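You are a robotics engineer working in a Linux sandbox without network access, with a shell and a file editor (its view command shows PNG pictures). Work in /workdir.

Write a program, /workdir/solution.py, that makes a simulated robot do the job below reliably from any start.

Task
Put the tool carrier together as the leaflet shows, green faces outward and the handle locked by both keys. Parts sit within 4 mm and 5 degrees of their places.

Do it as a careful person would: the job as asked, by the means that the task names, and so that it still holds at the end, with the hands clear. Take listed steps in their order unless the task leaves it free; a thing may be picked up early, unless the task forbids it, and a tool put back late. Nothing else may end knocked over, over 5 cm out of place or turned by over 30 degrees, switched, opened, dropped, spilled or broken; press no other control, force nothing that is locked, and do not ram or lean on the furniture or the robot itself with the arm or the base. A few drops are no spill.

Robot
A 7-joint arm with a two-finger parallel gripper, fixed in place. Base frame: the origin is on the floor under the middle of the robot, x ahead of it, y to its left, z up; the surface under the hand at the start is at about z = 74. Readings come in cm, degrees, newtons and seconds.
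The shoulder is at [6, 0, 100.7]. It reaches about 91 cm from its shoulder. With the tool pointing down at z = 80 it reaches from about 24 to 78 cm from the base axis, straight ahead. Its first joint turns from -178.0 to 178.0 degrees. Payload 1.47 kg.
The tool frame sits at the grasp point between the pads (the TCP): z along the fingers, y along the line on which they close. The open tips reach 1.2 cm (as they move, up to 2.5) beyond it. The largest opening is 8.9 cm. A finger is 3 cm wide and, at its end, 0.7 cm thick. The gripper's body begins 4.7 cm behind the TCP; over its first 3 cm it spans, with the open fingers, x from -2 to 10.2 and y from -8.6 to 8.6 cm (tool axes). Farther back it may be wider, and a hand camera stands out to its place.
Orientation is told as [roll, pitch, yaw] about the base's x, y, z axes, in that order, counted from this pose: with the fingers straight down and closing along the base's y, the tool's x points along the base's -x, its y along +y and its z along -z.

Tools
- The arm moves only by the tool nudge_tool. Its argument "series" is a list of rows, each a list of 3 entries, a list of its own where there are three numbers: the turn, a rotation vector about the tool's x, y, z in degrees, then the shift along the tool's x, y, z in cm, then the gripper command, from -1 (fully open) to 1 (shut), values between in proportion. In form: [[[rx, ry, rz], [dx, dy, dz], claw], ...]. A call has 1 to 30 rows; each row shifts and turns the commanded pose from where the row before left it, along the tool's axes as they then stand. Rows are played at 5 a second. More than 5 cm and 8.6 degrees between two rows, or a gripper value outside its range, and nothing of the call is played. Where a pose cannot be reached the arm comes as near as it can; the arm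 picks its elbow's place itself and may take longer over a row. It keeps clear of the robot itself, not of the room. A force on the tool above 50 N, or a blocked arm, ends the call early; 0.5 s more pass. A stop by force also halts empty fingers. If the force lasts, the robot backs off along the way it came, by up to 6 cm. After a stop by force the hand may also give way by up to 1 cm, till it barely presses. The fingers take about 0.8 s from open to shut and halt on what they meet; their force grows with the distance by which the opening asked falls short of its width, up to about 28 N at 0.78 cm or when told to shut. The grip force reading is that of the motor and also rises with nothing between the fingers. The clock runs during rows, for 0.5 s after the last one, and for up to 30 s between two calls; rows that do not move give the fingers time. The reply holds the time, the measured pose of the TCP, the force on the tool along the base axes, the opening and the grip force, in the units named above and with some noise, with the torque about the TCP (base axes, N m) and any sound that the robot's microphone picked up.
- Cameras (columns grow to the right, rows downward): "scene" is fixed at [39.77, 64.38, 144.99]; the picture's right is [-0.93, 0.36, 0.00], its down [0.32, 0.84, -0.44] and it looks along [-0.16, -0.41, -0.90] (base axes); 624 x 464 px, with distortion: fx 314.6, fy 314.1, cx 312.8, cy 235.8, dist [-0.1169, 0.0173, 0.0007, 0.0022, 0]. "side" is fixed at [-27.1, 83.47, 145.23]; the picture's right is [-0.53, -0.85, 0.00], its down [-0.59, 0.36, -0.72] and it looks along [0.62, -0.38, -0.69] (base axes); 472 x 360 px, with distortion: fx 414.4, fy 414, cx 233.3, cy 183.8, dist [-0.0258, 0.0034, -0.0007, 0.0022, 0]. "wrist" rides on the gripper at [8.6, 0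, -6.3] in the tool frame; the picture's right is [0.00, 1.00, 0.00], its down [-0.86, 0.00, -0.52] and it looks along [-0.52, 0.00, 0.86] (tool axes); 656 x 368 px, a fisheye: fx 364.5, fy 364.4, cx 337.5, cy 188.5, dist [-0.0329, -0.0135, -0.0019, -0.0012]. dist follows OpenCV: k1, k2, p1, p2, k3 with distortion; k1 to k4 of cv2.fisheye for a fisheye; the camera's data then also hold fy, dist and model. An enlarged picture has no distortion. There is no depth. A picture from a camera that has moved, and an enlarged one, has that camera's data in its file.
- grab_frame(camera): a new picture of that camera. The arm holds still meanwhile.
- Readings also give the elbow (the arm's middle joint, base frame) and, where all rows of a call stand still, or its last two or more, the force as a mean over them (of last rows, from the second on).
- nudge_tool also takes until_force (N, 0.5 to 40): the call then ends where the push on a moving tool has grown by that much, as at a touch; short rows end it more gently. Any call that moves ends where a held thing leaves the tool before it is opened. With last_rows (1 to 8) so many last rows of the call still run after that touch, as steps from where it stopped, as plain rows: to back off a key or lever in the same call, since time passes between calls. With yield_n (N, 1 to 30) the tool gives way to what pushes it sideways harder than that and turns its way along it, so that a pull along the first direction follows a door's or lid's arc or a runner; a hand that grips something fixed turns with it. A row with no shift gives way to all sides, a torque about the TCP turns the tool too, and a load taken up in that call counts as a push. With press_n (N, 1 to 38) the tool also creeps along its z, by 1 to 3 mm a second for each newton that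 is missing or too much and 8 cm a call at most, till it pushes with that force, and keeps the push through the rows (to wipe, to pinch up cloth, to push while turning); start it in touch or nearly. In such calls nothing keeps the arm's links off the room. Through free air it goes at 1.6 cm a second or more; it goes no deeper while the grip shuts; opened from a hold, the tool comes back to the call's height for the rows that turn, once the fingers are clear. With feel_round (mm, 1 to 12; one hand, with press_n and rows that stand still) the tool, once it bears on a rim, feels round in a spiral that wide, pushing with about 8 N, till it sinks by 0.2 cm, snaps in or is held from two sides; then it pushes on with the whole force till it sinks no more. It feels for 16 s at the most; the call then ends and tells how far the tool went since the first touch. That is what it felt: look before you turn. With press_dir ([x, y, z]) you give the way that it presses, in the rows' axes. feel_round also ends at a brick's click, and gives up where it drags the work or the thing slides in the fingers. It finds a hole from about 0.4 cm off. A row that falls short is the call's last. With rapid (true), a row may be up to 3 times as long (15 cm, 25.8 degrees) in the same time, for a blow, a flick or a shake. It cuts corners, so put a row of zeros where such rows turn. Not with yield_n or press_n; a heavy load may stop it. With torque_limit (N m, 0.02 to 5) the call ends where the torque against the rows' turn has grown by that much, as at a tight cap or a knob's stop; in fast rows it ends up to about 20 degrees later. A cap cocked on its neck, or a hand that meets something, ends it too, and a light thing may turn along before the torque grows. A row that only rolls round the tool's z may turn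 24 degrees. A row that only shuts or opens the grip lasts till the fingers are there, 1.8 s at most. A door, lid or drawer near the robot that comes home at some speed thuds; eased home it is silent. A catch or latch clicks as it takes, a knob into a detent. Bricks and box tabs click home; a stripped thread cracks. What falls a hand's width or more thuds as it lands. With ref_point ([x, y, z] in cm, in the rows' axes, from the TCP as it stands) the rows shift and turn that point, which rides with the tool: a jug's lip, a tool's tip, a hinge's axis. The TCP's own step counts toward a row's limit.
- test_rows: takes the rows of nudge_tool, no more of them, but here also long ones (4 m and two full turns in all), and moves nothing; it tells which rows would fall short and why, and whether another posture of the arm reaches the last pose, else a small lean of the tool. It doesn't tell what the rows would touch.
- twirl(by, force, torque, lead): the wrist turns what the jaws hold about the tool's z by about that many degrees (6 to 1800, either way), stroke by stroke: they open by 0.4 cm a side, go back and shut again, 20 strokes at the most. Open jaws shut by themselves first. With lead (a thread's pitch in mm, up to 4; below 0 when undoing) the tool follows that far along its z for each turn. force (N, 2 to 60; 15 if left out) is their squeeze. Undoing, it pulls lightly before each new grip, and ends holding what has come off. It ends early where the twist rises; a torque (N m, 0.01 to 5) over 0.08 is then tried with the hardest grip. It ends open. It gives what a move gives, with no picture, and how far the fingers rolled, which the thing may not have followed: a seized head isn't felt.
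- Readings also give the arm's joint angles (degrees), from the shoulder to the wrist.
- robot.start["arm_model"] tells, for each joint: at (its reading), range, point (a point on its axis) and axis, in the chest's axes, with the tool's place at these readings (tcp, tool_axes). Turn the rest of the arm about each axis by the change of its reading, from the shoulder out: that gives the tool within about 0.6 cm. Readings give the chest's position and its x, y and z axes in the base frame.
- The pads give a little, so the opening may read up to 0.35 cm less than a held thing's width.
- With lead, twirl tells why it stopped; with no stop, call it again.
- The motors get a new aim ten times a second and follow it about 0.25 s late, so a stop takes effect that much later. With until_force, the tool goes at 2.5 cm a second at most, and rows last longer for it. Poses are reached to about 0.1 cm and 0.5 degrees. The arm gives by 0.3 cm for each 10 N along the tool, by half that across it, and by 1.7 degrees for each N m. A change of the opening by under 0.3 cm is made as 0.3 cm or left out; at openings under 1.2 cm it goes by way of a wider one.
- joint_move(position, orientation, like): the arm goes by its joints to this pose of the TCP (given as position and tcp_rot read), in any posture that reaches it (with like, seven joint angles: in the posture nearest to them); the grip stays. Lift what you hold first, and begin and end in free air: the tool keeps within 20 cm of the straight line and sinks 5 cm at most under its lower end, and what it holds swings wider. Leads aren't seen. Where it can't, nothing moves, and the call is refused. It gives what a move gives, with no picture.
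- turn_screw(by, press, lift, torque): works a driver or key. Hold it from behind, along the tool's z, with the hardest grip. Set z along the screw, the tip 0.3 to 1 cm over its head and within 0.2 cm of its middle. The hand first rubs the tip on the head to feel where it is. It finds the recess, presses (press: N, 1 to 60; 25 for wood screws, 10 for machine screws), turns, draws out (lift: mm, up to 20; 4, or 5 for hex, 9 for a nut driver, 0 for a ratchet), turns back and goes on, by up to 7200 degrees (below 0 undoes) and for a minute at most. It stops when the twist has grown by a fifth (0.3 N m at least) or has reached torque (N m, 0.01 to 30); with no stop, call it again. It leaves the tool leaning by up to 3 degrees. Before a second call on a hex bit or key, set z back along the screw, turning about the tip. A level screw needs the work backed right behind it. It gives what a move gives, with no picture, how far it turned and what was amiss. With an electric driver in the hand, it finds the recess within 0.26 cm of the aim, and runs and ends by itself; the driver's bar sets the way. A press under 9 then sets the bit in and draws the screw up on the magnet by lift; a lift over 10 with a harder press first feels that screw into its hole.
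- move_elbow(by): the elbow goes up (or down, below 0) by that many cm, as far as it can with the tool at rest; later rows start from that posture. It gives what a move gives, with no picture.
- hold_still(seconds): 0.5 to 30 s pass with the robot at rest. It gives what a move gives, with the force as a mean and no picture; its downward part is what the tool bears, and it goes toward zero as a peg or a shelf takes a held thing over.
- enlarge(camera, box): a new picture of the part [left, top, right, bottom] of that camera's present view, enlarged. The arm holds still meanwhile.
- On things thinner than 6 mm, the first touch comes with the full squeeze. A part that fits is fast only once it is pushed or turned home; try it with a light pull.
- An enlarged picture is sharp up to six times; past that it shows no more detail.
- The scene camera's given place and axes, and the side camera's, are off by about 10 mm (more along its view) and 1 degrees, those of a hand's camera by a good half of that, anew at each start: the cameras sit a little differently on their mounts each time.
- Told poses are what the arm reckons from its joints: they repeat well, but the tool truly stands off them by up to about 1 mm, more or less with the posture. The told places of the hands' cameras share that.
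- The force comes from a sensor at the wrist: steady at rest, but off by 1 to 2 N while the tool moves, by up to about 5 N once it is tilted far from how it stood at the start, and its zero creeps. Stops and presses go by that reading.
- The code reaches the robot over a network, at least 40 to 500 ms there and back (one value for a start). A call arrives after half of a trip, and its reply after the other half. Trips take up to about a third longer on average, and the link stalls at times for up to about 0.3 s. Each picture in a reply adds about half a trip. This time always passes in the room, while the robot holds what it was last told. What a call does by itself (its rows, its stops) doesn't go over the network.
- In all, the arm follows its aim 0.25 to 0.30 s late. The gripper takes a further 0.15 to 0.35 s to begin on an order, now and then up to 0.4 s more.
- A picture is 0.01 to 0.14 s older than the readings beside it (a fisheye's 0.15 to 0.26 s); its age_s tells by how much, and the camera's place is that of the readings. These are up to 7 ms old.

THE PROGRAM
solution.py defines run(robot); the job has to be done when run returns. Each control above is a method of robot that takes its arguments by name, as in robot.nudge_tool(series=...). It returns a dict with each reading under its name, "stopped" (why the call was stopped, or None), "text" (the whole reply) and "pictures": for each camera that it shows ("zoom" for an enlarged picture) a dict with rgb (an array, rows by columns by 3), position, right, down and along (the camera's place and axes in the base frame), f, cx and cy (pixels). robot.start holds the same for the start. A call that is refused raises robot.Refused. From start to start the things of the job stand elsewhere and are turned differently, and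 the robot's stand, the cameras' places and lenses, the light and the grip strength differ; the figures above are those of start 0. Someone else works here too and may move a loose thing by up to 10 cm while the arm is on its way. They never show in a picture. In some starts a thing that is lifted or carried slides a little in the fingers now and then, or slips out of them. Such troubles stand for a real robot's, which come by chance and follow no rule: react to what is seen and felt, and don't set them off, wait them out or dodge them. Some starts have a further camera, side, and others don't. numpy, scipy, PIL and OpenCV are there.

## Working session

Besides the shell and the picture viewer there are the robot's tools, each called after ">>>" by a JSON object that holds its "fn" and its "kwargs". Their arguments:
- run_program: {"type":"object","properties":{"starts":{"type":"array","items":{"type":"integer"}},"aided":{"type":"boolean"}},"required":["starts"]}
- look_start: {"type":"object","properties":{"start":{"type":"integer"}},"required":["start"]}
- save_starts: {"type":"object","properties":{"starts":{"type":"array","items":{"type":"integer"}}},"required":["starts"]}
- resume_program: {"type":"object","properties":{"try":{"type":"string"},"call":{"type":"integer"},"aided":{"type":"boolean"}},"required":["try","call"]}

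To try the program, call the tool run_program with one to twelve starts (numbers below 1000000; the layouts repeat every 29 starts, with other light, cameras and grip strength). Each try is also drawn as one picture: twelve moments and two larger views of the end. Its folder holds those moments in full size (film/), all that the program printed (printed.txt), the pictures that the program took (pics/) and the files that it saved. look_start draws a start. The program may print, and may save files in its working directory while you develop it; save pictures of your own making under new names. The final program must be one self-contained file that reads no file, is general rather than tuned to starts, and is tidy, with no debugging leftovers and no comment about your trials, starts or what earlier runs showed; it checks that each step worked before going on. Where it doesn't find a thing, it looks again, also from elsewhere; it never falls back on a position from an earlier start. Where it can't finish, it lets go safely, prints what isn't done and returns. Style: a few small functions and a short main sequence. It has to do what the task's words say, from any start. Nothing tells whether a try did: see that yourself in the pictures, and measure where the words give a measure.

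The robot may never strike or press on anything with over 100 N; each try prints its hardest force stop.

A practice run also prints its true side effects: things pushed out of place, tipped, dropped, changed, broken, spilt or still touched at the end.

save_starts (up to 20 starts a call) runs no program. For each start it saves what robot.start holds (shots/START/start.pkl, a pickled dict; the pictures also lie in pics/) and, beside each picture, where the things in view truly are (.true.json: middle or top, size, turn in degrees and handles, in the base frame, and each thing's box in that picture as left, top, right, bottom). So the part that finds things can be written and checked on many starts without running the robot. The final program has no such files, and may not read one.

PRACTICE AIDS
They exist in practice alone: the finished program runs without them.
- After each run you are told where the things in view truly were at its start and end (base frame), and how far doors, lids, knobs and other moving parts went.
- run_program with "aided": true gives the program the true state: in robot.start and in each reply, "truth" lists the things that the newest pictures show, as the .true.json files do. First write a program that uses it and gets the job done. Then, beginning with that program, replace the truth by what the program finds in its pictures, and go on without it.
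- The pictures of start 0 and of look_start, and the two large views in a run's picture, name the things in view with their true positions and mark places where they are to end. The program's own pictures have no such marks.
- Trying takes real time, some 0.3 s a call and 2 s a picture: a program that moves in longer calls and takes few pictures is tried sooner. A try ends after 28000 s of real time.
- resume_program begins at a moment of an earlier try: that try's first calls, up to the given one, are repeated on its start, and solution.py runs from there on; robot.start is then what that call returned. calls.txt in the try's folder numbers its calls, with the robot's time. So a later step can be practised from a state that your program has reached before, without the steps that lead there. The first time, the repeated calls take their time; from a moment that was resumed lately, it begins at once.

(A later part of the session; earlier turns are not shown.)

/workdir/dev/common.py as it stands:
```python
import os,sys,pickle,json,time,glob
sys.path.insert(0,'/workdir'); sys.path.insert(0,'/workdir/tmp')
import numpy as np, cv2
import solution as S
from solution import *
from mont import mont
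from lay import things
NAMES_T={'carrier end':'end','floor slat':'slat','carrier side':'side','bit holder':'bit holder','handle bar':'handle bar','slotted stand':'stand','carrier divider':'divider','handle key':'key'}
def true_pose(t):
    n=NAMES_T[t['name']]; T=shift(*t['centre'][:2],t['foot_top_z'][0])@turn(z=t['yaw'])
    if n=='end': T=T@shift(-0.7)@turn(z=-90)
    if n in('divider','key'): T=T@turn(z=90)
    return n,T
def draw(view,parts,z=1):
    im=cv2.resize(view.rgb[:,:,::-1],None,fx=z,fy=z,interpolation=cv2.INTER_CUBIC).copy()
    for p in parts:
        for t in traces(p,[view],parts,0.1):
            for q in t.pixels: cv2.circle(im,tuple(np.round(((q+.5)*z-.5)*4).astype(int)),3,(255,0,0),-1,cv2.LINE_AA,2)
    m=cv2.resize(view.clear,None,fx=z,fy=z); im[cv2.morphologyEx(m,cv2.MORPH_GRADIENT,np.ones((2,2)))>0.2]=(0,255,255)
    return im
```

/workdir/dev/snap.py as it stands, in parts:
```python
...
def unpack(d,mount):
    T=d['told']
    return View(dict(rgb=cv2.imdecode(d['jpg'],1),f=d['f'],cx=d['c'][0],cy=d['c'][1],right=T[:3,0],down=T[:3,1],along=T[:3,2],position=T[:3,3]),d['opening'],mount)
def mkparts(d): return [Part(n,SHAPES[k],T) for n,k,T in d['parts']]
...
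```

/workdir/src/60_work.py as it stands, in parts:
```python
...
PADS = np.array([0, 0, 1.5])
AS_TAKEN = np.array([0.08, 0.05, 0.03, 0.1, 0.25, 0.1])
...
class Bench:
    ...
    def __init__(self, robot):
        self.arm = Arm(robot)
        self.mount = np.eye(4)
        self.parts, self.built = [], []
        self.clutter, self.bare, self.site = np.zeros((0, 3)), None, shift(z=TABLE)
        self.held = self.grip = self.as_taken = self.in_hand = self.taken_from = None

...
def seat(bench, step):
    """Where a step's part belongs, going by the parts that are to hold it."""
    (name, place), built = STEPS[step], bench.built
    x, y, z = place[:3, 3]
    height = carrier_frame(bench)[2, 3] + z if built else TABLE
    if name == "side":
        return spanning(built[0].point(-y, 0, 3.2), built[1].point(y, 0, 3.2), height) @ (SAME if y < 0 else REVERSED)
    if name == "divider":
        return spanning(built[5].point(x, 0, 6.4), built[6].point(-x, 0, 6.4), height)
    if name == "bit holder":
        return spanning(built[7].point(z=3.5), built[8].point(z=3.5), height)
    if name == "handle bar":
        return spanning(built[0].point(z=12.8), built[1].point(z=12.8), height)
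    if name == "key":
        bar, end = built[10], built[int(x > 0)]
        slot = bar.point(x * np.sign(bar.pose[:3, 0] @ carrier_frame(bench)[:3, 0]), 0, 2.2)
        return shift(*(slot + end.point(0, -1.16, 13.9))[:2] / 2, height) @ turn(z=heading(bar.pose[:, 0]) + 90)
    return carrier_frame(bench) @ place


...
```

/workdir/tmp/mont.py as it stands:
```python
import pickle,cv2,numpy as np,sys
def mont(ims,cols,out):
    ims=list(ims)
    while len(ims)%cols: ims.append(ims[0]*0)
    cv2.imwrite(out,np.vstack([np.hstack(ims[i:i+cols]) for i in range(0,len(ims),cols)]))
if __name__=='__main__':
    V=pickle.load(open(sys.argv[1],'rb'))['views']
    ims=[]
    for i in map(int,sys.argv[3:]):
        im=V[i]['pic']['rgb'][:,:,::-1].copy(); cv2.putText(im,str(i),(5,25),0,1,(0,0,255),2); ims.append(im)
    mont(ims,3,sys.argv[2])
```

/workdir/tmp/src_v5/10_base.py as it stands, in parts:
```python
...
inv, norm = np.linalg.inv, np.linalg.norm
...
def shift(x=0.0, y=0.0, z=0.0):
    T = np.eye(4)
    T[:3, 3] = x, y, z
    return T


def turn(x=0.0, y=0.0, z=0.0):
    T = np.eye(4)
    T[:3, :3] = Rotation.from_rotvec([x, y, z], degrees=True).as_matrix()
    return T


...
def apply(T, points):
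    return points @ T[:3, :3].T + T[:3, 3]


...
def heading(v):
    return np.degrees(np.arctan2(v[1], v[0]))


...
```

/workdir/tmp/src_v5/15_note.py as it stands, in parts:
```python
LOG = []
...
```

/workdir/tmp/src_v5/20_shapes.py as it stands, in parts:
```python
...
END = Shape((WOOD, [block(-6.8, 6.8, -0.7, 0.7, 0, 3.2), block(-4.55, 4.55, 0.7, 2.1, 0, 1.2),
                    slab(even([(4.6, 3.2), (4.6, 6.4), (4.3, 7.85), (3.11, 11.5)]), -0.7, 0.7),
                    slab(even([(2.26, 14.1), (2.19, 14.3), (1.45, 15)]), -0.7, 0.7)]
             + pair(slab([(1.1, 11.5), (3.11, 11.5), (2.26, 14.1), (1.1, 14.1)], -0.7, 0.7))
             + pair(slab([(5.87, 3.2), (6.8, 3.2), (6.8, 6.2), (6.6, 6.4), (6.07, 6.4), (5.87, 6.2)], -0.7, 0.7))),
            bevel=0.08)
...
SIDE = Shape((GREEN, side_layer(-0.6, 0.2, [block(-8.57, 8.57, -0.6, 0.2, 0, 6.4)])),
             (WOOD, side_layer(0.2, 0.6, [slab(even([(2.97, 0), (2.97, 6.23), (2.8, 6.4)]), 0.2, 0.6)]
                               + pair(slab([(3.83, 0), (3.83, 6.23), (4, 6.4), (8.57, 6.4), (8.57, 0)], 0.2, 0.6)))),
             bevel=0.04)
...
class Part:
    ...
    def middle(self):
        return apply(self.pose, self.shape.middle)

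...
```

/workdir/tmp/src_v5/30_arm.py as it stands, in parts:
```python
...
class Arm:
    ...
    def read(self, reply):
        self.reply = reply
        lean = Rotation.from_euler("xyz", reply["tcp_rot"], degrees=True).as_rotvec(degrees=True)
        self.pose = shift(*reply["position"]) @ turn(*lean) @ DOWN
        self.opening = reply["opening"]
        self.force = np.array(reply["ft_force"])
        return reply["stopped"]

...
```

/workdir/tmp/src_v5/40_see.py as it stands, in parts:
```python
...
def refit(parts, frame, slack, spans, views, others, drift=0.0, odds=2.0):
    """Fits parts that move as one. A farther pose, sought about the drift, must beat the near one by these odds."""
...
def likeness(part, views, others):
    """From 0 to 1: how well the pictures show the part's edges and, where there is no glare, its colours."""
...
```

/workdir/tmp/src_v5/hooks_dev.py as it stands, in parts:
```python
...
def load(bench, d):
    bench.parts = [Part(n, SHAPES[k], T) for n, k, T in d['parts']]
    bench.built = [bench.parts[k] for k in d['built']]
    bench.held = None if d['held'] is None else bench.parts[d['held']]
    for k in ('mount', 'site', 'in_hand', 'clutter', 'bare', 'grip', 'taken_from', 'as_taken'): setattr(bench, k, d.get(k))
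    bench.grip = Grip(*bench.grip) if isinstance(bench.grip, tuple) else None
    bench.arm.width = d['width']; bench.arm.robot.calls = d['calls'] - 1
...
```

View /workdir/tmp/m.png

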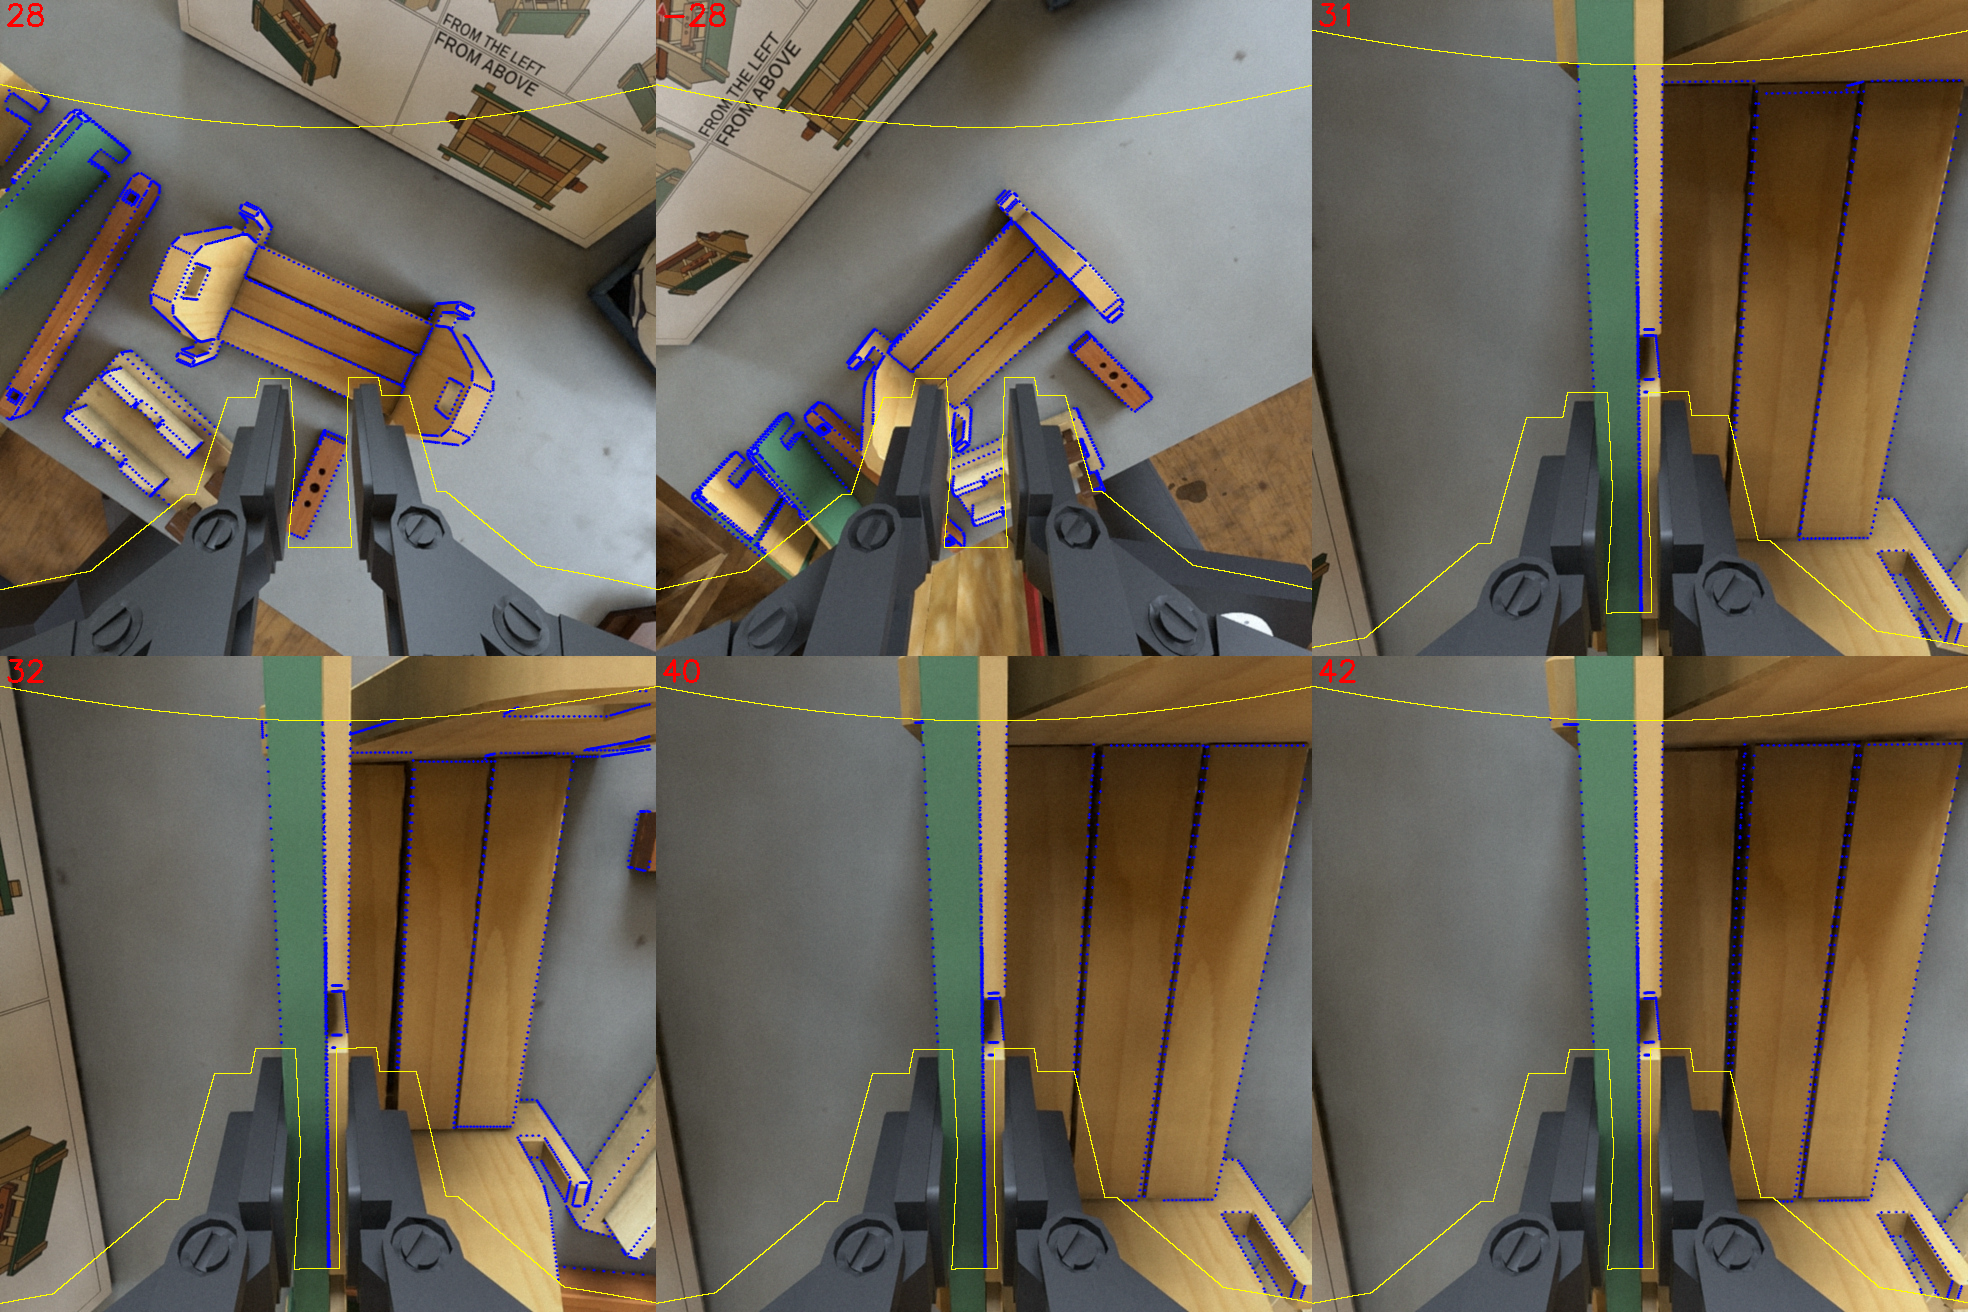

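```bash
cd /workdir/dev; grep "sight slat" ../runs/039_start20/log.txt | head -3; python3 - <<'E'
import pickle,numpy as np
log=pickle.load(open('../runs/039_start20/calls.pkl','rb')); last=None
for i,(k,a,r) in enumerate(log[:101]):
    t=[(t['centre'],t['yaw']) for t in r.get('truth',[]) if 'slat' in t['name'] and np.linalg.norm(np.array(t['centre'])[:2]-[52,22])<11]
    if t and t!=last: print(i+1,k,r.get('position'),r.get('opening'),t); last=t
E
cat ../runs/0{27,28,29,39}*/log.txt | grep "  sight" | sed 's/handle bar/bar/; s/bit holder/holder/' | awk '{print $2, $3}' | sort -k1,1 -k2n | awk '{a[$1]=a[$1]" "$2; n[$1]++} END{for(k in a) print k, n[k], substr(a[k],1,50)}'; python3 snap.py 039_start20 9 10
```

```text
  sight slat 0.85 [ 0.17 -0.03 -0.   -0.   -0.   -0.06] #1
  sight slat 0.85 [-0.15  0.07 -0.01  0.    0.   -0.01] #9
  sight slat 0.85 [ 0.06  0.02 -0.01 -0.   -0.   -0.12] #14
1 nudge_tool [38.05, 9.42, 113.03] 8.88 [([52.1, 21.9, 74.7], 66.0)]
46 nudge_tool [59.22, 18.79, 91.65] 3.0 [([52.1, 21.9, 74.7], 66.0), ([62.7, 20.9, 89.3], -150.0)]
47 nudge_tool [59.18, 18.83, 79.63] 3.0 [([52.1, 21.9, 74.7], 66.0), ([62.7, 20.9, 77.3], -150.0)]
49 nudge_tool [59.18, 18.85, 78.61] 3.0 [([52.1, 21.9, 74.7], 66.0), ([62.7, 20.9, 76.2], -150.0)]
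50 nudge_tool [59.16, 18.78, 77.9] 3.0 [([52.1, 21.9, 74.7], 66.0), ([62.7, 20.9, 75.6], -150.0)]
51 nudge_tool [59.17, 18.76, 77.04] 3.0 [([52.1, 21.9, 74.7], 66.0), ([62.7, 20.8, 74.7], -150.0)]
95 nudge_tool [53.84, 25.7, 78.42] 4.96 [([54.1, 27.4, 74.7], 66.0), ([62.7, 20.8, 74.7], -150.0)]
97 nudge_tool [53.81, 25.7, 77.03] 3.0 [([54.5, 27.2, 74.7], 66.0), ([62.7, 20.8, 74.7], -150.0)]
98 nudge_tool [53.84, 25.74, 79.54] 3.0 [([54.5, 27.3, 77.2], 66.0), ([62.7, 20.8, 74.7], -150.0)]
99 nudge_tool [46.26, 48.36, 94.19] 3.0 [([62.7, 20.8, 74.7], -150.0)]
side 43  0.87 0.88 0.88 0.88 0.88 0.88 0.89 0.89 0.89 0.89
end 51  0.75 0.75 0.76 0.79 0.80 0.80 0.81 0.82 0.82 0.83
slat 104  0.73 0.81 0.81 0.81 0.84 0.84 0.84 0.84 0.84 0.84
divider 38  0.57 0.59 0.61 0.71 0.71 0.71 0.74 0.74 0.74 0.75
key 20  0.63 0.63 0.64 0.65 0.65 0.65 0.65 0.65 0.67 0.67
holder 22  0.78 0.83 0.83 0.85 0.86 0.86 0.87 0.88 0.88 0.88
bar 50  0.61 0.67 0.70 0.70 0.70 0.73 0.74 0.74 0.76 0.77
```

View /workdir/tmp/m.png

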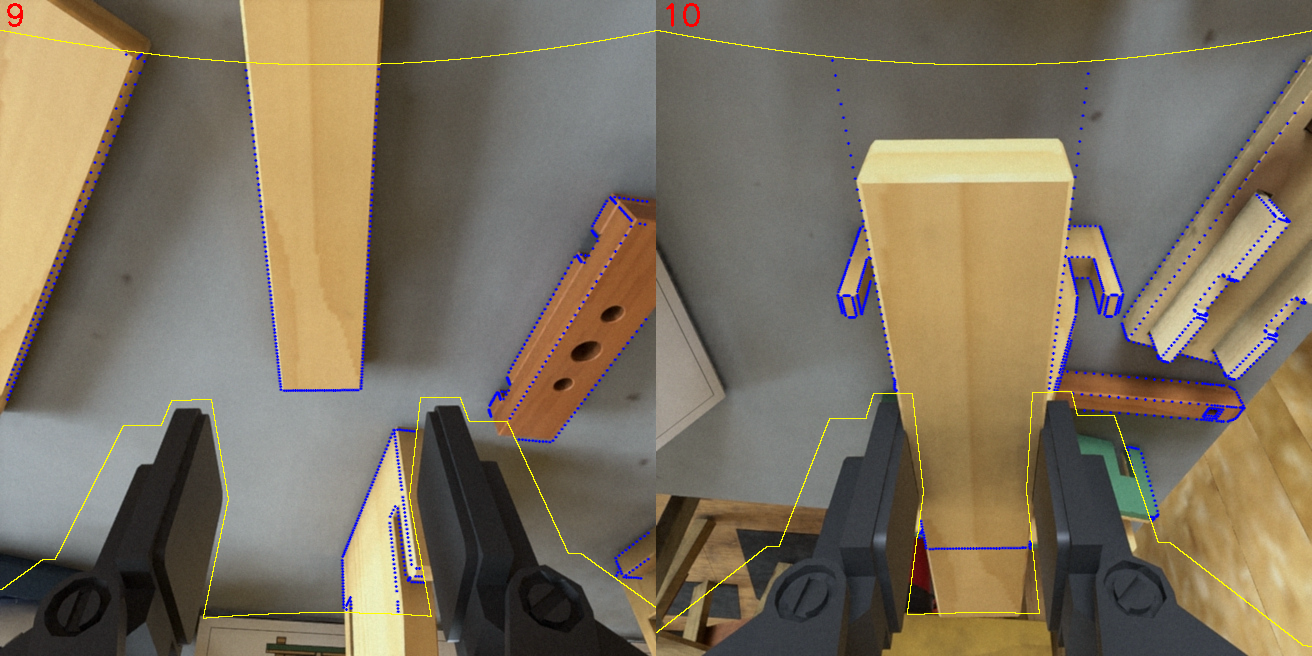

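```bash
cd /workdir/dev; cat common.py | head -30; cat > t_slide.py <<'E'
from snap import *
import glob,time
rows=[]
for f in sorted(glob.glob('../runs/039*/snap*.pkl')+glob.glob('../runs/029_start14/snap*.pkl')+glob.glob('../runs/028_start1/snap*.pkl')):
    d=pickle.load(open(f,'rb'))
    if d['what']!='measure': continue
    pre=d['pre']; parts=mkparts(pre); part=parts[pre['held']]
    if part.shape not in (END,SIDE): continue
    v=unpack(d,d['mount']); tool=pre['tool']; part.pose=tool@pre['as_taken']
    pads=shift(*apply(tool,PADS))@turn(z=heading(tool[:,1])-90); p0=part.pose
    t=min(d['truth'],key=lambda t:norm(part.middle()-t['centre'])); true=(t['centre']-part.middle())@pads[:3,:3]
    LOG.clear(); t0=time.time()
    refit([part],pads,AS_TAKEN,[0.6,0,1.4,0,6,0],[v],parts,-1.6,2.0)
    print(f[8:-4],part.name,true.round(2),'->',((part.middle()-apply(p0,part.shape.middle))@pads[:3,:3]).round(2),'%.2f'%likeness(part,[v],parts),LOG[-1][13:].replace('  ',' '))
E
python3 t_slide.py | sed 's/  */ /g' | cut -c1-170
```

```text
import os,sys,pickle,json,time,glob
sys.path.insert(0,'/workdir'); sys.path.insert(0,'/workdir/tmp')
import numpy as np, cv2
import solution as S
from solution import *
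from mont import mont
from lay import things
NAMES_T={'carrier end':'end','floor slat':'slat','carrier side':'side','bit holder':'bit holder','handle bar':'handle bar','slotted stand':'stand','carrier divider':'divider','handle key':'key'}
def true_pose(t):
    n=NAMES_T[t['name']]; T=shift(*t['centre'][:2],t['foot_top_z'][0])@turn(z=t['yaw'])
    if n=='end': T=T@shift(-0.7)@turn(z=-90)
    if n in('divider','key'): T=T@turn(z=90)
    return n,T
def draw(view,parts,z=1):
    im=cv2.resize(view.rgb[:,:,::-1],None,fx=z,fy=z,interpolation=cv2.INTER_CUBIC).copy()
    for p in parts:
        for t in traces(p,[view],parts,0.1):
            for q in t.pixels: cv2.circle(im,tuple(np.round(((q+.5)*z-.5)*4).astype(int)),3,(255,0,0),-1,cv2.LINE_AA,2)
    m=cv2.resize(view.clear,None,fx=z,fy=z); im[cv2.morphologyEx(m,cv2.MORPH_GRADIENT,np.ones((2,2)))>0.2]=(0,255,255)
    return im
028_start1/snap004 end [ 0.08 0.02 -0. ] -> [0.1 0. 0.01] 0.90 6.00 10.00 4 8 [0.02 0. 0.03 0. 0.17 0. ] 
028_start1/snap007 end [-0. -0.02 -0.02] -> [0.04 0.01 0. ] 0.85 37.83 77.00 38.94 71.00 [-0.08 -0. -0.05 0.03 -0.45 -0. ] 
028_start1/snap024 side [-0.23 0.04 -0.93] -> [-0.18 -0.03 -0.89] 0.91 48.52 106.00 191.43 201.60 [ 0.14 -0.01 -0.21 -0.01 7.68 0.02] TAKEN
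028_start1/snap025 side [-0.11 0.03 -0.64] -> [-0.09 -0.03 -0.62] 0.91 16.01 50.00 80.58 84.60 [-0.12 -0. -0.22 -0. 4.16 0.03] TAKEN
029_start14/snap004 end [ 0.03 0.03 -0.03] -> [ 0.11 -0.06 0.01] 0.87 7.72 14.00 8.03 17.60 [ 0.05 0.01 -0.18 -0.06 0.14 -0.05] 
029_start14/snap007 end [-0.02 -0.01 -0.01] -> [ 0.03 -0.07 -0. ] 0.90 6.45 15.60 5.00 14.60 [ 0. -0. -0.03 0.01 -0.04 0. ] 
029_start14/snap023 side [-0.13 0.03 -0.5 ] -> [-0.1 0.05 -0.71] 0.94 39.46 83.80 154.32 158.40 [-0.08 0. -0.7 -0. 1.81 -0. ] TAKEN
029_start14/snap024 side [-0.07 0.02 -0.47] -> [ 0.04 0.04 -0. ] 0.81 185.56 223.80 400.56 407.00 [-0.07 0. -0.53 -0.01 0.27 -0.01] 
029_start14/snap029 side [ 0.11 0.04 -0.41] -> [-0.01 -0.09 -0.01] 0.64 42.00 82.80 106.10 121.80 [ 0.17 0. -0.51 -0.01 -0.63 0.01] 
029_start14/snap030 side [ 0.04 0.01 -0.49] -> [-0.01 -0.09 -0.01] 0.68 60.25 104.00 146.20 181.40 [ 0.18 0.02 -0.92 -0.04 3.76 0.12] 
039_start15/snap006 end [-0.11 -0.02 0.02] -> [-0.07 0.06 -0.01] 0.85 8.00 17.60 6.00 15.60 [-0.02 -0. -0.04 0.01 -0.12 0. ] 
039_start15/snap009 end [ 0.05 0.02 -0.04] -> [ 0.01 0.07 -0.01] 0.87 6.00 15.60 5.00 15.00 [-0. -0.01 -0.28 -0.02 0.02 -0.01] 
039_start16/snap004 end [ 0.08 0.05 -0.52] -> [ 0.14 0.09 -0.01] 0.89 4.01 13.60 14.00 24.00 [-0.04 0. -0.56 0.07 -0.16 0.03] 
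039_start16/snap007 end [-0.01 0.09 -0.03] -> [-0. 0.13 -0.01] 0.88 6.10 15.60 11.01 24.00 [ 0.11 -0. -0.41 -0.12 0.3 -0.02] 
039_start16/snap023 side [0.12 0.02 0.06] -> [0.06 0.02 0. ] 0.90 21.00 30.20 70.20 74.60 [ 0.06 0.01 -0.51 0.02 3.91 0.06] 
039_start16/snap024 side [0.01 0.05 0.03] -> [0.01 0.04 0. ] 0.91 21.00 30.20 73.00 77.40 [ 0.05 -0.01 -0.56 -0.01 4.46 -0.07] 
039_start16/snap028 side [ 0.02 -0.03 -0.05] -> [ 0.01 -0. -0.01] 0.83 5.00 10.20 12.00 17.60 [ 0.11 -0.01 -0.36 -0. 1.07 -0.01] 
039_start16/snap029 side [0.02 0.01 0.05] -> [ 0.02 0.05 -0. ] 0.84 5.00 9.00 10.60 14.60 [ 0.1 -0.01 -0.34 -0. 1.32 -0.02] 
039_start17/snap004 end [-0.09 0.01 0.01] -> [-0.09 0.14 -0.01] 0.88 11.00 15.00 9.23 24.00 [ 0.05 -0.01 -0.29 0.08 0.03 0.08] 
039_start17/snap007 end [-0.15 -0.01 -0.03] -> [-0.01 -0.07 -0. ] 0.85 4 8 7.00 11.00 [ 0.02 0. -0.04 0.01 0.06 0.01] 
039_start17/snap024 side [-0.04 -0.03 -0.19] -> [ 0.1 0.01 -0.22] 0.90 7.81 35.80 27.53 33.00 [ 0.15 -0. -0.03 0. 2.08 0. ] TAKEN
039_start17/snap025 side [ 0.01 -0.06 -0.22] -> [ 0.08 0.05 -0.27] 0.90 7.53 34.40 28.57 33.00 [ 0.16 -0. -0.08 0. 2.08 0. ] TAKEN
039_start17/snap029 side [-0.04 0.03 -0.01] -> [-0. 0. -0.] 0.82 6.94 12.00 25.80 29.80 [ 0.31 0. -0.31 -0. 2.31 0.01] 
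039_start17/snap030 side [-0. 0.07 0.03] -> [-0. 0. -0.] 0.86 8.40 12.40 25.80 59.80 [ 0.33 0. -0.18 -0. 0.85 0.01] 
039_start19/snap004 end [ 0.03 -0.05 0.04] -> [-0.06 0.05 0. ] 0.87 4.89 14.00 4.69 14.00 [ 0.03 -0. -0.11 -0.02 0.09 -0. ] 
039_start19/snap007 end [ 0.15 -0. 0.26] -> [-0. 0.04 0. ] 0.89 6.33 16.00 5.28 14.00 [-0.02 0. 0.11 -0.02 -0. -0.01] 
039_start19/snap023 side [ 0.11 -0.1 -0.02] -> [-0.01 0.06 -0. ] 0.85 53.76 61.20 68.33 76.60 [ 0.14 -0.04 -0.75 0. 3.23 -0.05] 
039_start19/snap024 side [ 0.05 -0.06 -0.03] -> [-0.02 0.04 -0.01] 0.83 40.54 48.20 57.28 63.20 [ 0.16 -0.04 -0.72 0. 2.89 -0.04] 
039_start19/snap027 side [ 0.05 -0.11 -0.01] -> [-0.01 0.03 0. ] 0.85 4 8 4 8 [-0. 0. -0.01 -0. 0.13 0. ] 
039_start19/snap028 side [ 0.03 -0.1 0.01] -> [-0.02 0.05 -0.01] 0.85 19.00 28.20 31.80 35.80 [ 0.11 -0.01 -0.36 0. 1.62 -0.01] 
039_start20/snap004 end [ 0.11 -0. -0. ] -> [ 0.1 0.08 -0.01] 0.88 4.47 13.60 5.74 15.00 [ 0.02 -0. -0.07 0.02 0.05 0.01] 
039_start20/snap007 end [0.07 0.04 0.11] -> [-0.12 0.02 0.02] 0.86 13.00 17.40 4 8 [-0.03 0. 0.06 -0. -0.17 -0. ] 
039_start20/snap030 side [0.2 0.02 0.05] -> [ 0.06 -0.02 0.01] 0.92 16.20 23.80 4.59 9.00 [-0. 0. 0.09 0. -0.55 0. ] 
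039_start20/snap031 side [ 0.17 -0.01 0.07] -> [ 0.03 -0. 0. ] 0.92 4.00 9.00 29.00 41.00 [-0. -0. -0.15 -0. 1.45 -0. ] 
039_start20/snap032 side [0.12 0.05 0.03] -> [ 0.04 -0.02 0.01] 0.93 4 8 16.20 20.20 [-0. -0. -0.07 -0. 0.81 -0. ] 
039_start20/snap033 side [0.15 0.03 0.08] -> [-0.06 -0.03 -0. ] 0.83 7.55 11.60 63.38 70.00 [-0.03 0. -0.36 0.01 3.13 0.02] 
039_start20/snap039 side [0.13 0.03 0.11] -> [ 0.03 -0.07 0.01] 0.92 11.80 15.80 4 8 [-0.02 0. 0.1 -0. -0.18 0. ] 
039_start20/snap040 side [ 0.15 -0.02 0.05] -> [ 0.01 -0.06 0. ] 0.92 5.00 9.00 7.40 11.40 [-0.02 0. 0.02 -0. 0.26 -0. ] 
039_start20/snap041 side [0.12 0.07 0.09] -> [ 0.03 -0.07 0.01] 0.92 19.20 23.60 5.00 9.00 [-0. 0. 0.23 -0. -1.5 0. ] 
039_start20/snap042 side [0.14 0.07 0.11] -> [ 0.02 -0.08 0. ] 0.92 4 8 5.00 9.00 [-0.01 0. 0.01 -0. 0.14 -0. ] 
039_start20/snap043 side [0.19 0.03 0.08] -> [-0.07 -0.07 0. ] 0.88 12.38 21.00 75.82 88.60 [-0.11 0. -0.3 0. 3.93 0.02] 
039_start20/snap051 side [0.1 0.05 0.05] -> [ 0.02 -0.07 0.01] 0.92 24.00 28.00 4.00 9.00 [-0.02 0. 0.19 0. -0.96 -0. ] 
039_start20/snap052 side [0.13 0.01 0.05] -> [ 0.01 -0.07 0. ] 0.92 6.00 10.00 4 8 [-0.01 0. 0.05 -0. -0.01 -0. ] 
039_start20/snap056 side [0.05 0.02 0.1 ] -> [ 0.02 -0.07 0.01] 0.85 49.86 60.80 30.19 51.00 [ 0.27 0. 0.03 -0.01 0.99 -0.02] 
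039_start20/snap057 side [0.09 0.08 0.14] -> [ 0.02 -0.08 0.01] 0.85 4.36 9.00 4 8 [-0.04 0. 0.05 0. 0.66 -0.01] 
039_start21/snap004 end [-0.36 -0.01 -2.54] -> [-0.42 -0.02 -2.52] 0.85 95.61 279.20 255.89 298.00 [-0.45 -0.01 -2.52 -0.09 -0.07 -0.03] TAKEN
039_start21/snap006 end [ 0.06 0.02 -0.01] -> [ 0.01 -0.02 0. ] 0.86 4 8 6.00 10.00 [-0. 0. -0.01 0. -0.04 0. ] 
039_start21/snap009 end [ 0.13 -0.03 -2.32] -> [ 0.01 0. -2.38] 0.87 125.54 374.20 359.53 395.00 [ 0.06 -0.01 -2.38 -0.18 -0.52 -0.01] TAKEN
039_start21/snap010 end [ 0.44 -0.01 -1.11] -> [ 0.36 0.09 -1.22] 0.84 84.13 199.00 201.94 224.00 [ 0.19 -0. -1.21 -0.08 -0.17 -0. ] TAKEN
039_start21/snap013 end [ 0.15 -0.04 -1.12] -> [ 0.07 -0.03 -0.87] 0.83 15.20 90.80 63.14 96.80 [ 0.12 -0.01 -0.85 -0.19 0.16 -0.05] TAKEN
039_start21/snap014 end [ 0.15 -0.04 -1.14] -> [-0.02 0.07 -0.02] 0.70 118.15 218.60 197.95 243.60 [ 0.15 0. -1.15 -0.1 -0.14 0. ] 
039_start21/snap017 end [ 0.17 0.03 -1.12] -> [-0.08 0.06 -0.02] 0.74 88.00 160.20 155.78 185.60 [ 0.11 -0.02 -1.1 -0.21 -0.06 -0.07] 
```

```bash
cd /workdir/dev; cat > t_slide2.py <<'E'
import glob,re,numpy as np
rows=[]
for f in sorted(glob.glob('../runs/02[6-9]*/log.txt')+glob.glob('../runs/03*/log.txt')):
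    L=open(f).read().split('\n')
    for i,l in enumerate(L):
        m=re.match(r'\s+refit (\D+?) ([\d.]+) ([\d.]+) ([\d.]+) ([\d.]+) (\[.*\])',l)
        if m:
            n,a,fa,b=map(float,m.groups()[1:5]); gain=(a-n)-(b-fa)
            ctx=[x for x in L[i+1:i+16] if x.startswith('  measure') or x.startswith('  inspect')][:1]
            tr=[x for x in L[i+1:i+4] if 'truth' in x][:1]
            if gain>6 or 'TAKEN' in l: print(f[8:-8],m.group(1),'%.0f/%.0f %.0f/%.0f gain %.0f'%(n,a,fa,b,gain),m.group(6),'T' if 'TAKEN' in l else '-',ctx[0][2:6] if ctx else '',ctx[0][-4:] if ctx else '',tr[0][tr[0].index('['):tr[0].index(']')+1] if tr and m.group(1)!='end' else '')
E
python3 t_slide2.py | sed 's/  */ /g; s/\[ /[/g; s/-0\. /0 /g; s/ 0\. / 0 /g;s/\([^0-9]\)0\./\1./g' | head -70
```

```text
026_start1 slat 21/128 122/140 gain 89 [.53 .08 -.19 .01 -4.35 -.04] - meas #16 [-.53 -.08 .06]
026_start1 slat 37/118 99/127 gain 53 [-.33 -.13 -.27 -.01 3.49 -.06] - meas #20 [.55 .04 .15]
026_start1 slat 2/143 43/176 gain 8 [.95 -.02 -1.02 0 -6.38 0 ] - meas #21 [-.47 -.01 2.22]
026_start1 end 73/639 143/654 gain 55 [-.67 .76 .01 0 0 1.17] - meas #41 
026_start1 end 91/348 172/328 gain 101 [-.37 -.56 .03 0 .01 -2. ] - meas #42 
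026_start1 end 122/458 207/484 gain 60 [.18 .36 -.03 .01 0 1.49] - meas #43 
026_start1 end 108/310 208/391 gain 18 [.22 .33 .03 0 .01 1.62] - meas #44 
026_start3 slat 5/130 103/118 gain 110 [-.86 -.12 .22 0 12.32 .06] - meas #13 [.74 .08 -.11]
026_start3 end 44/77 70/89 gain 15 [.06 .01 -.02 0 .01 .11] - meas #22 
026_start3 divider 12/42 24/44 gain 10 [.08 0 .04 0 3.32 0 ] - meas #29 [.05 .08 .13]
026_start3 divider 14/42 24/44 gain 8 [.09 0 .06 0 3.2 0 ] - meas #33 [-.07 .11 .1 ]
026_start3 handle bar 86/128 80/112 gain 10 [.05 .02 -1. 0 12.35 -.01] - meas #45 [-.13 -.15 .01]
026_start3 end 38/354 144/157 gain 303 [1.3 -.08 -.02 0 0 -.6 ] - meas #45 
026_start3 handle bar 35/69 35/44 gain 25 [-.68 0 .14 0 -.19 0 ] - meas #51 [.5 -.11 -.13]
026_start3 handle bar 42/126 51/115 gain 20 [.23 -.02 -.3 0 .05 -.09] - insp #71 
026_start3 handle bar 25/101 30/82 gain 24 [.08 -.03 -.32 .06 -.83 .03] - insp #80 
026_start4 slat 0/16 0/8 gain 8 [.08 -.01 -.07 0 1.74 .15] - insp #16 
026_start4 end 39/81 41/70 gain 13 [.04 .01 .03 0 .02 -.16] - meas #27 
026_start4 end 113/165 121/165 gain 8 [.08 .12 .01 0 0 .47] - meas #32 
026_start6 slat 33/51 36/48 gain 7 [.18 -.01 .6 -.01 1.84 .29] - insp #16 
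026_start6 slat 29/64 19/27 gain 27 [.04 -.14 .46 0 -2.07 -.23] - insp #20 
026_start7 slat 12/30 8/16 gain 10 [-.01 .06 .27 0 1.42 -.19] - insp #22 
026_start8 slat 60/81 47/56 gain 12 [.29 .01 -.13 0 -.39 -.04] - meas #19 [-.02 -.11 .05]
026_start8 end 100/177 123/177 gain 25 [-.35 -.12 -.02 0 -.01 .49] - meas #23 
026_start8 end 68/168 162/181 gain 81 [-.13 .02 -.03 0 -.06 -.31] - meas #29 
026_start8 end 248/287 183/214 gain 9 [-.07 -.15 -.06 .01 0 -.18] - meas #34 
027_start1 slat 39/71 46/64 gain 14 [.08 -.12 -.06 .01 2.25 -.91] - insp #20 
027_start1 side 58/391 316/420 gain 229 [-.02 .2 1.56 -.03 -.19 .07] T insp #31 
027_start10 end 8/31 21/28 gain 17 [.06 -.27 .02 0 . -1.57] T meas #80 
027_start10 end 13/32 21/27 gain 13 [.07 -.19 .01 0 . -1.1 ] - meas #83 
027_start10 end 9/28 18/25 gain 13 [.07 -.18 .01 0 . -1.02] T meas #84 
027_start10 end 12/35 21/28 gain 16 [.08 -.2 .01 0 . -1.15] T meas #86 
027_start10 end 9/31 20/27 gain 15 [.08 -.19 .01 0 . -1.12] T meas #89 
027_start10 end 10/32 20/26 gain 16 [.07 -.19 .02 0 . -1.14] T meas #92 
027_start10 end 14/27 14/20 gain 7 [.07 -.16 .01 0 . -.92] - meas #94 
027_start10 end 8/32 23/29 gain 17 [.08 -.21 .02 0 . -1.24] T meas #95 
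027_start10 end 12/29 17/23 gain 12 [.08 -.15 .01 0 . -.86] - meas #96 
027_start10 end 9/32 21/27 gain 17 [.08 -.2 .02 0 . -1.19] T meas #97 
027_start10 end 9/29 18/25 gain 13 [.07 -.18 .01 0 . -1.05] T meas #99 
027_start10 end 11/31 20/26 gain 14 [.07 -.18 .01 0 . -1.06] T meas #101 
027_start10 end 8/30 19/26 gain 14 [.07 -.18 .01 0 . -1.07] T meas #103 
027_start10 end 339/2047 474/2048 gain 135 [2.84 .32 -.03 .01 0 -6.37] - insp #106 
027_start10 bit holder 41/145 59/141 gain 22 [-.02 .93 .41 -.01 -3.52 .24] - insp #106 
027_start11 slat 4/19 15/19 gain 11 [-.08 .03 .27 0 .38 0 ] T insp #12 
027_start11 slat 68/79 47/51 gain 7 [.07 .13 -.34 0 -.74 -.58] - insp #21 
027_start11 end 4/24 4/8 gain 16 [-2.08 0 0 0 0 1.56] T meas #46 
027_start11 end 211/792 635/765 gain 451 [-.29 -.02 -.01 .01 -.04 .09] T meas #51 
027_start11 end 210/816 710/790 gain 526 [-.34 -.02 -.03 .04 .03 .01] T meas #52 
027_start11 end 215/891 492/865 gain 304 [-.45 .01 .02 .02 -.05 -.1 ] T meas #53 
027_start11 end 139/779 498/757 gain 381 [-.25 -.01 .01 .02 -.02 -.01] T meas #54 
027_start11 end 121/792 499/765 gain 406 [-.35 -.01 .02 -.01 -.04 .06] T meas #55 
027_start11 end 169/840 559/813 gain 417 [-.41 -.01 0 -.01 -.05 0 ] T meas #57 
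027_start11 end 244/892 499/866 gain 281 [-.42 .01 .01 .03 -.03 -.15] T meas #58 
027_start11 end 137/768 551/771 gain 411 [-.29 -.01 0 -.02 -.06 .1 ] T meas #59 
027_start11 end 355/1276 716/1275 gain 363 [-.57 -.25 -.08 0 -.01 .9 ] T meas #60 
027_start11 end 181/891 505/869 gain 345 [-.43 0 .02 .03 -.05 -.1 ] T meas #62 
027_start11 end 67/382 296/384 gain 227 [-.22 0 .02 -.01 -.03 .02] T meas #72 
027_start11 end 6/54 14/53 gain 9 [-.06 0 0 0 -.04 -.07] T meas #73 
027_start11 end 50/137 83/134 gain 35 [-.06 -.01 .06 0 -.02 -.12] - meas #77 
027_start11 end 14/109 33/105 gain 22 [-.08 0 .02 0 -.01 -.01] T meas #80 
027_start4 end 35/67 38/61 gain 9 [-.06 -.02 .01 0 . -.12] - meas #28 
027_start4 end 46/80 69/75 gain 28 [.03 .01 .02 0 .01 -.11] - meas #31 
027_start6 key 38/65 45/64 gain 9 [.04 -.01 .06 0 2.57 0 ] - meas #63 [.03 -.02 .02]
027_start7 end 4/17 10/14 gain 9 [.15 -.19 0 0 . 1.32] T meas #16 
027_start7 divider 21/46 24/42 gain 7 [-.07 .01 .29 0 .39 0 ] - meas #34 [-.08 .07 .07]
027_start8 divider 14/24 6/10 gain 6 [. 0 .06 .01 1.66 .23] - insp #39 
027_start8 end 38/157 106/125 gain 101 [.84 .08 0 0 0 -.63] T meas #47 
027_start8 end 41/160 111/129 gain 102 [.81 .17 0 0 0 -.01] T meas #48 
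027_start8 end 40/156 109/129 gain 97 [.78 .2 0 0 0 .18] T meas #49 
027_start8 end 45/165 110/132 gain 98 [.8 -.16 0 0 0 .1 ] T meas #50 
```

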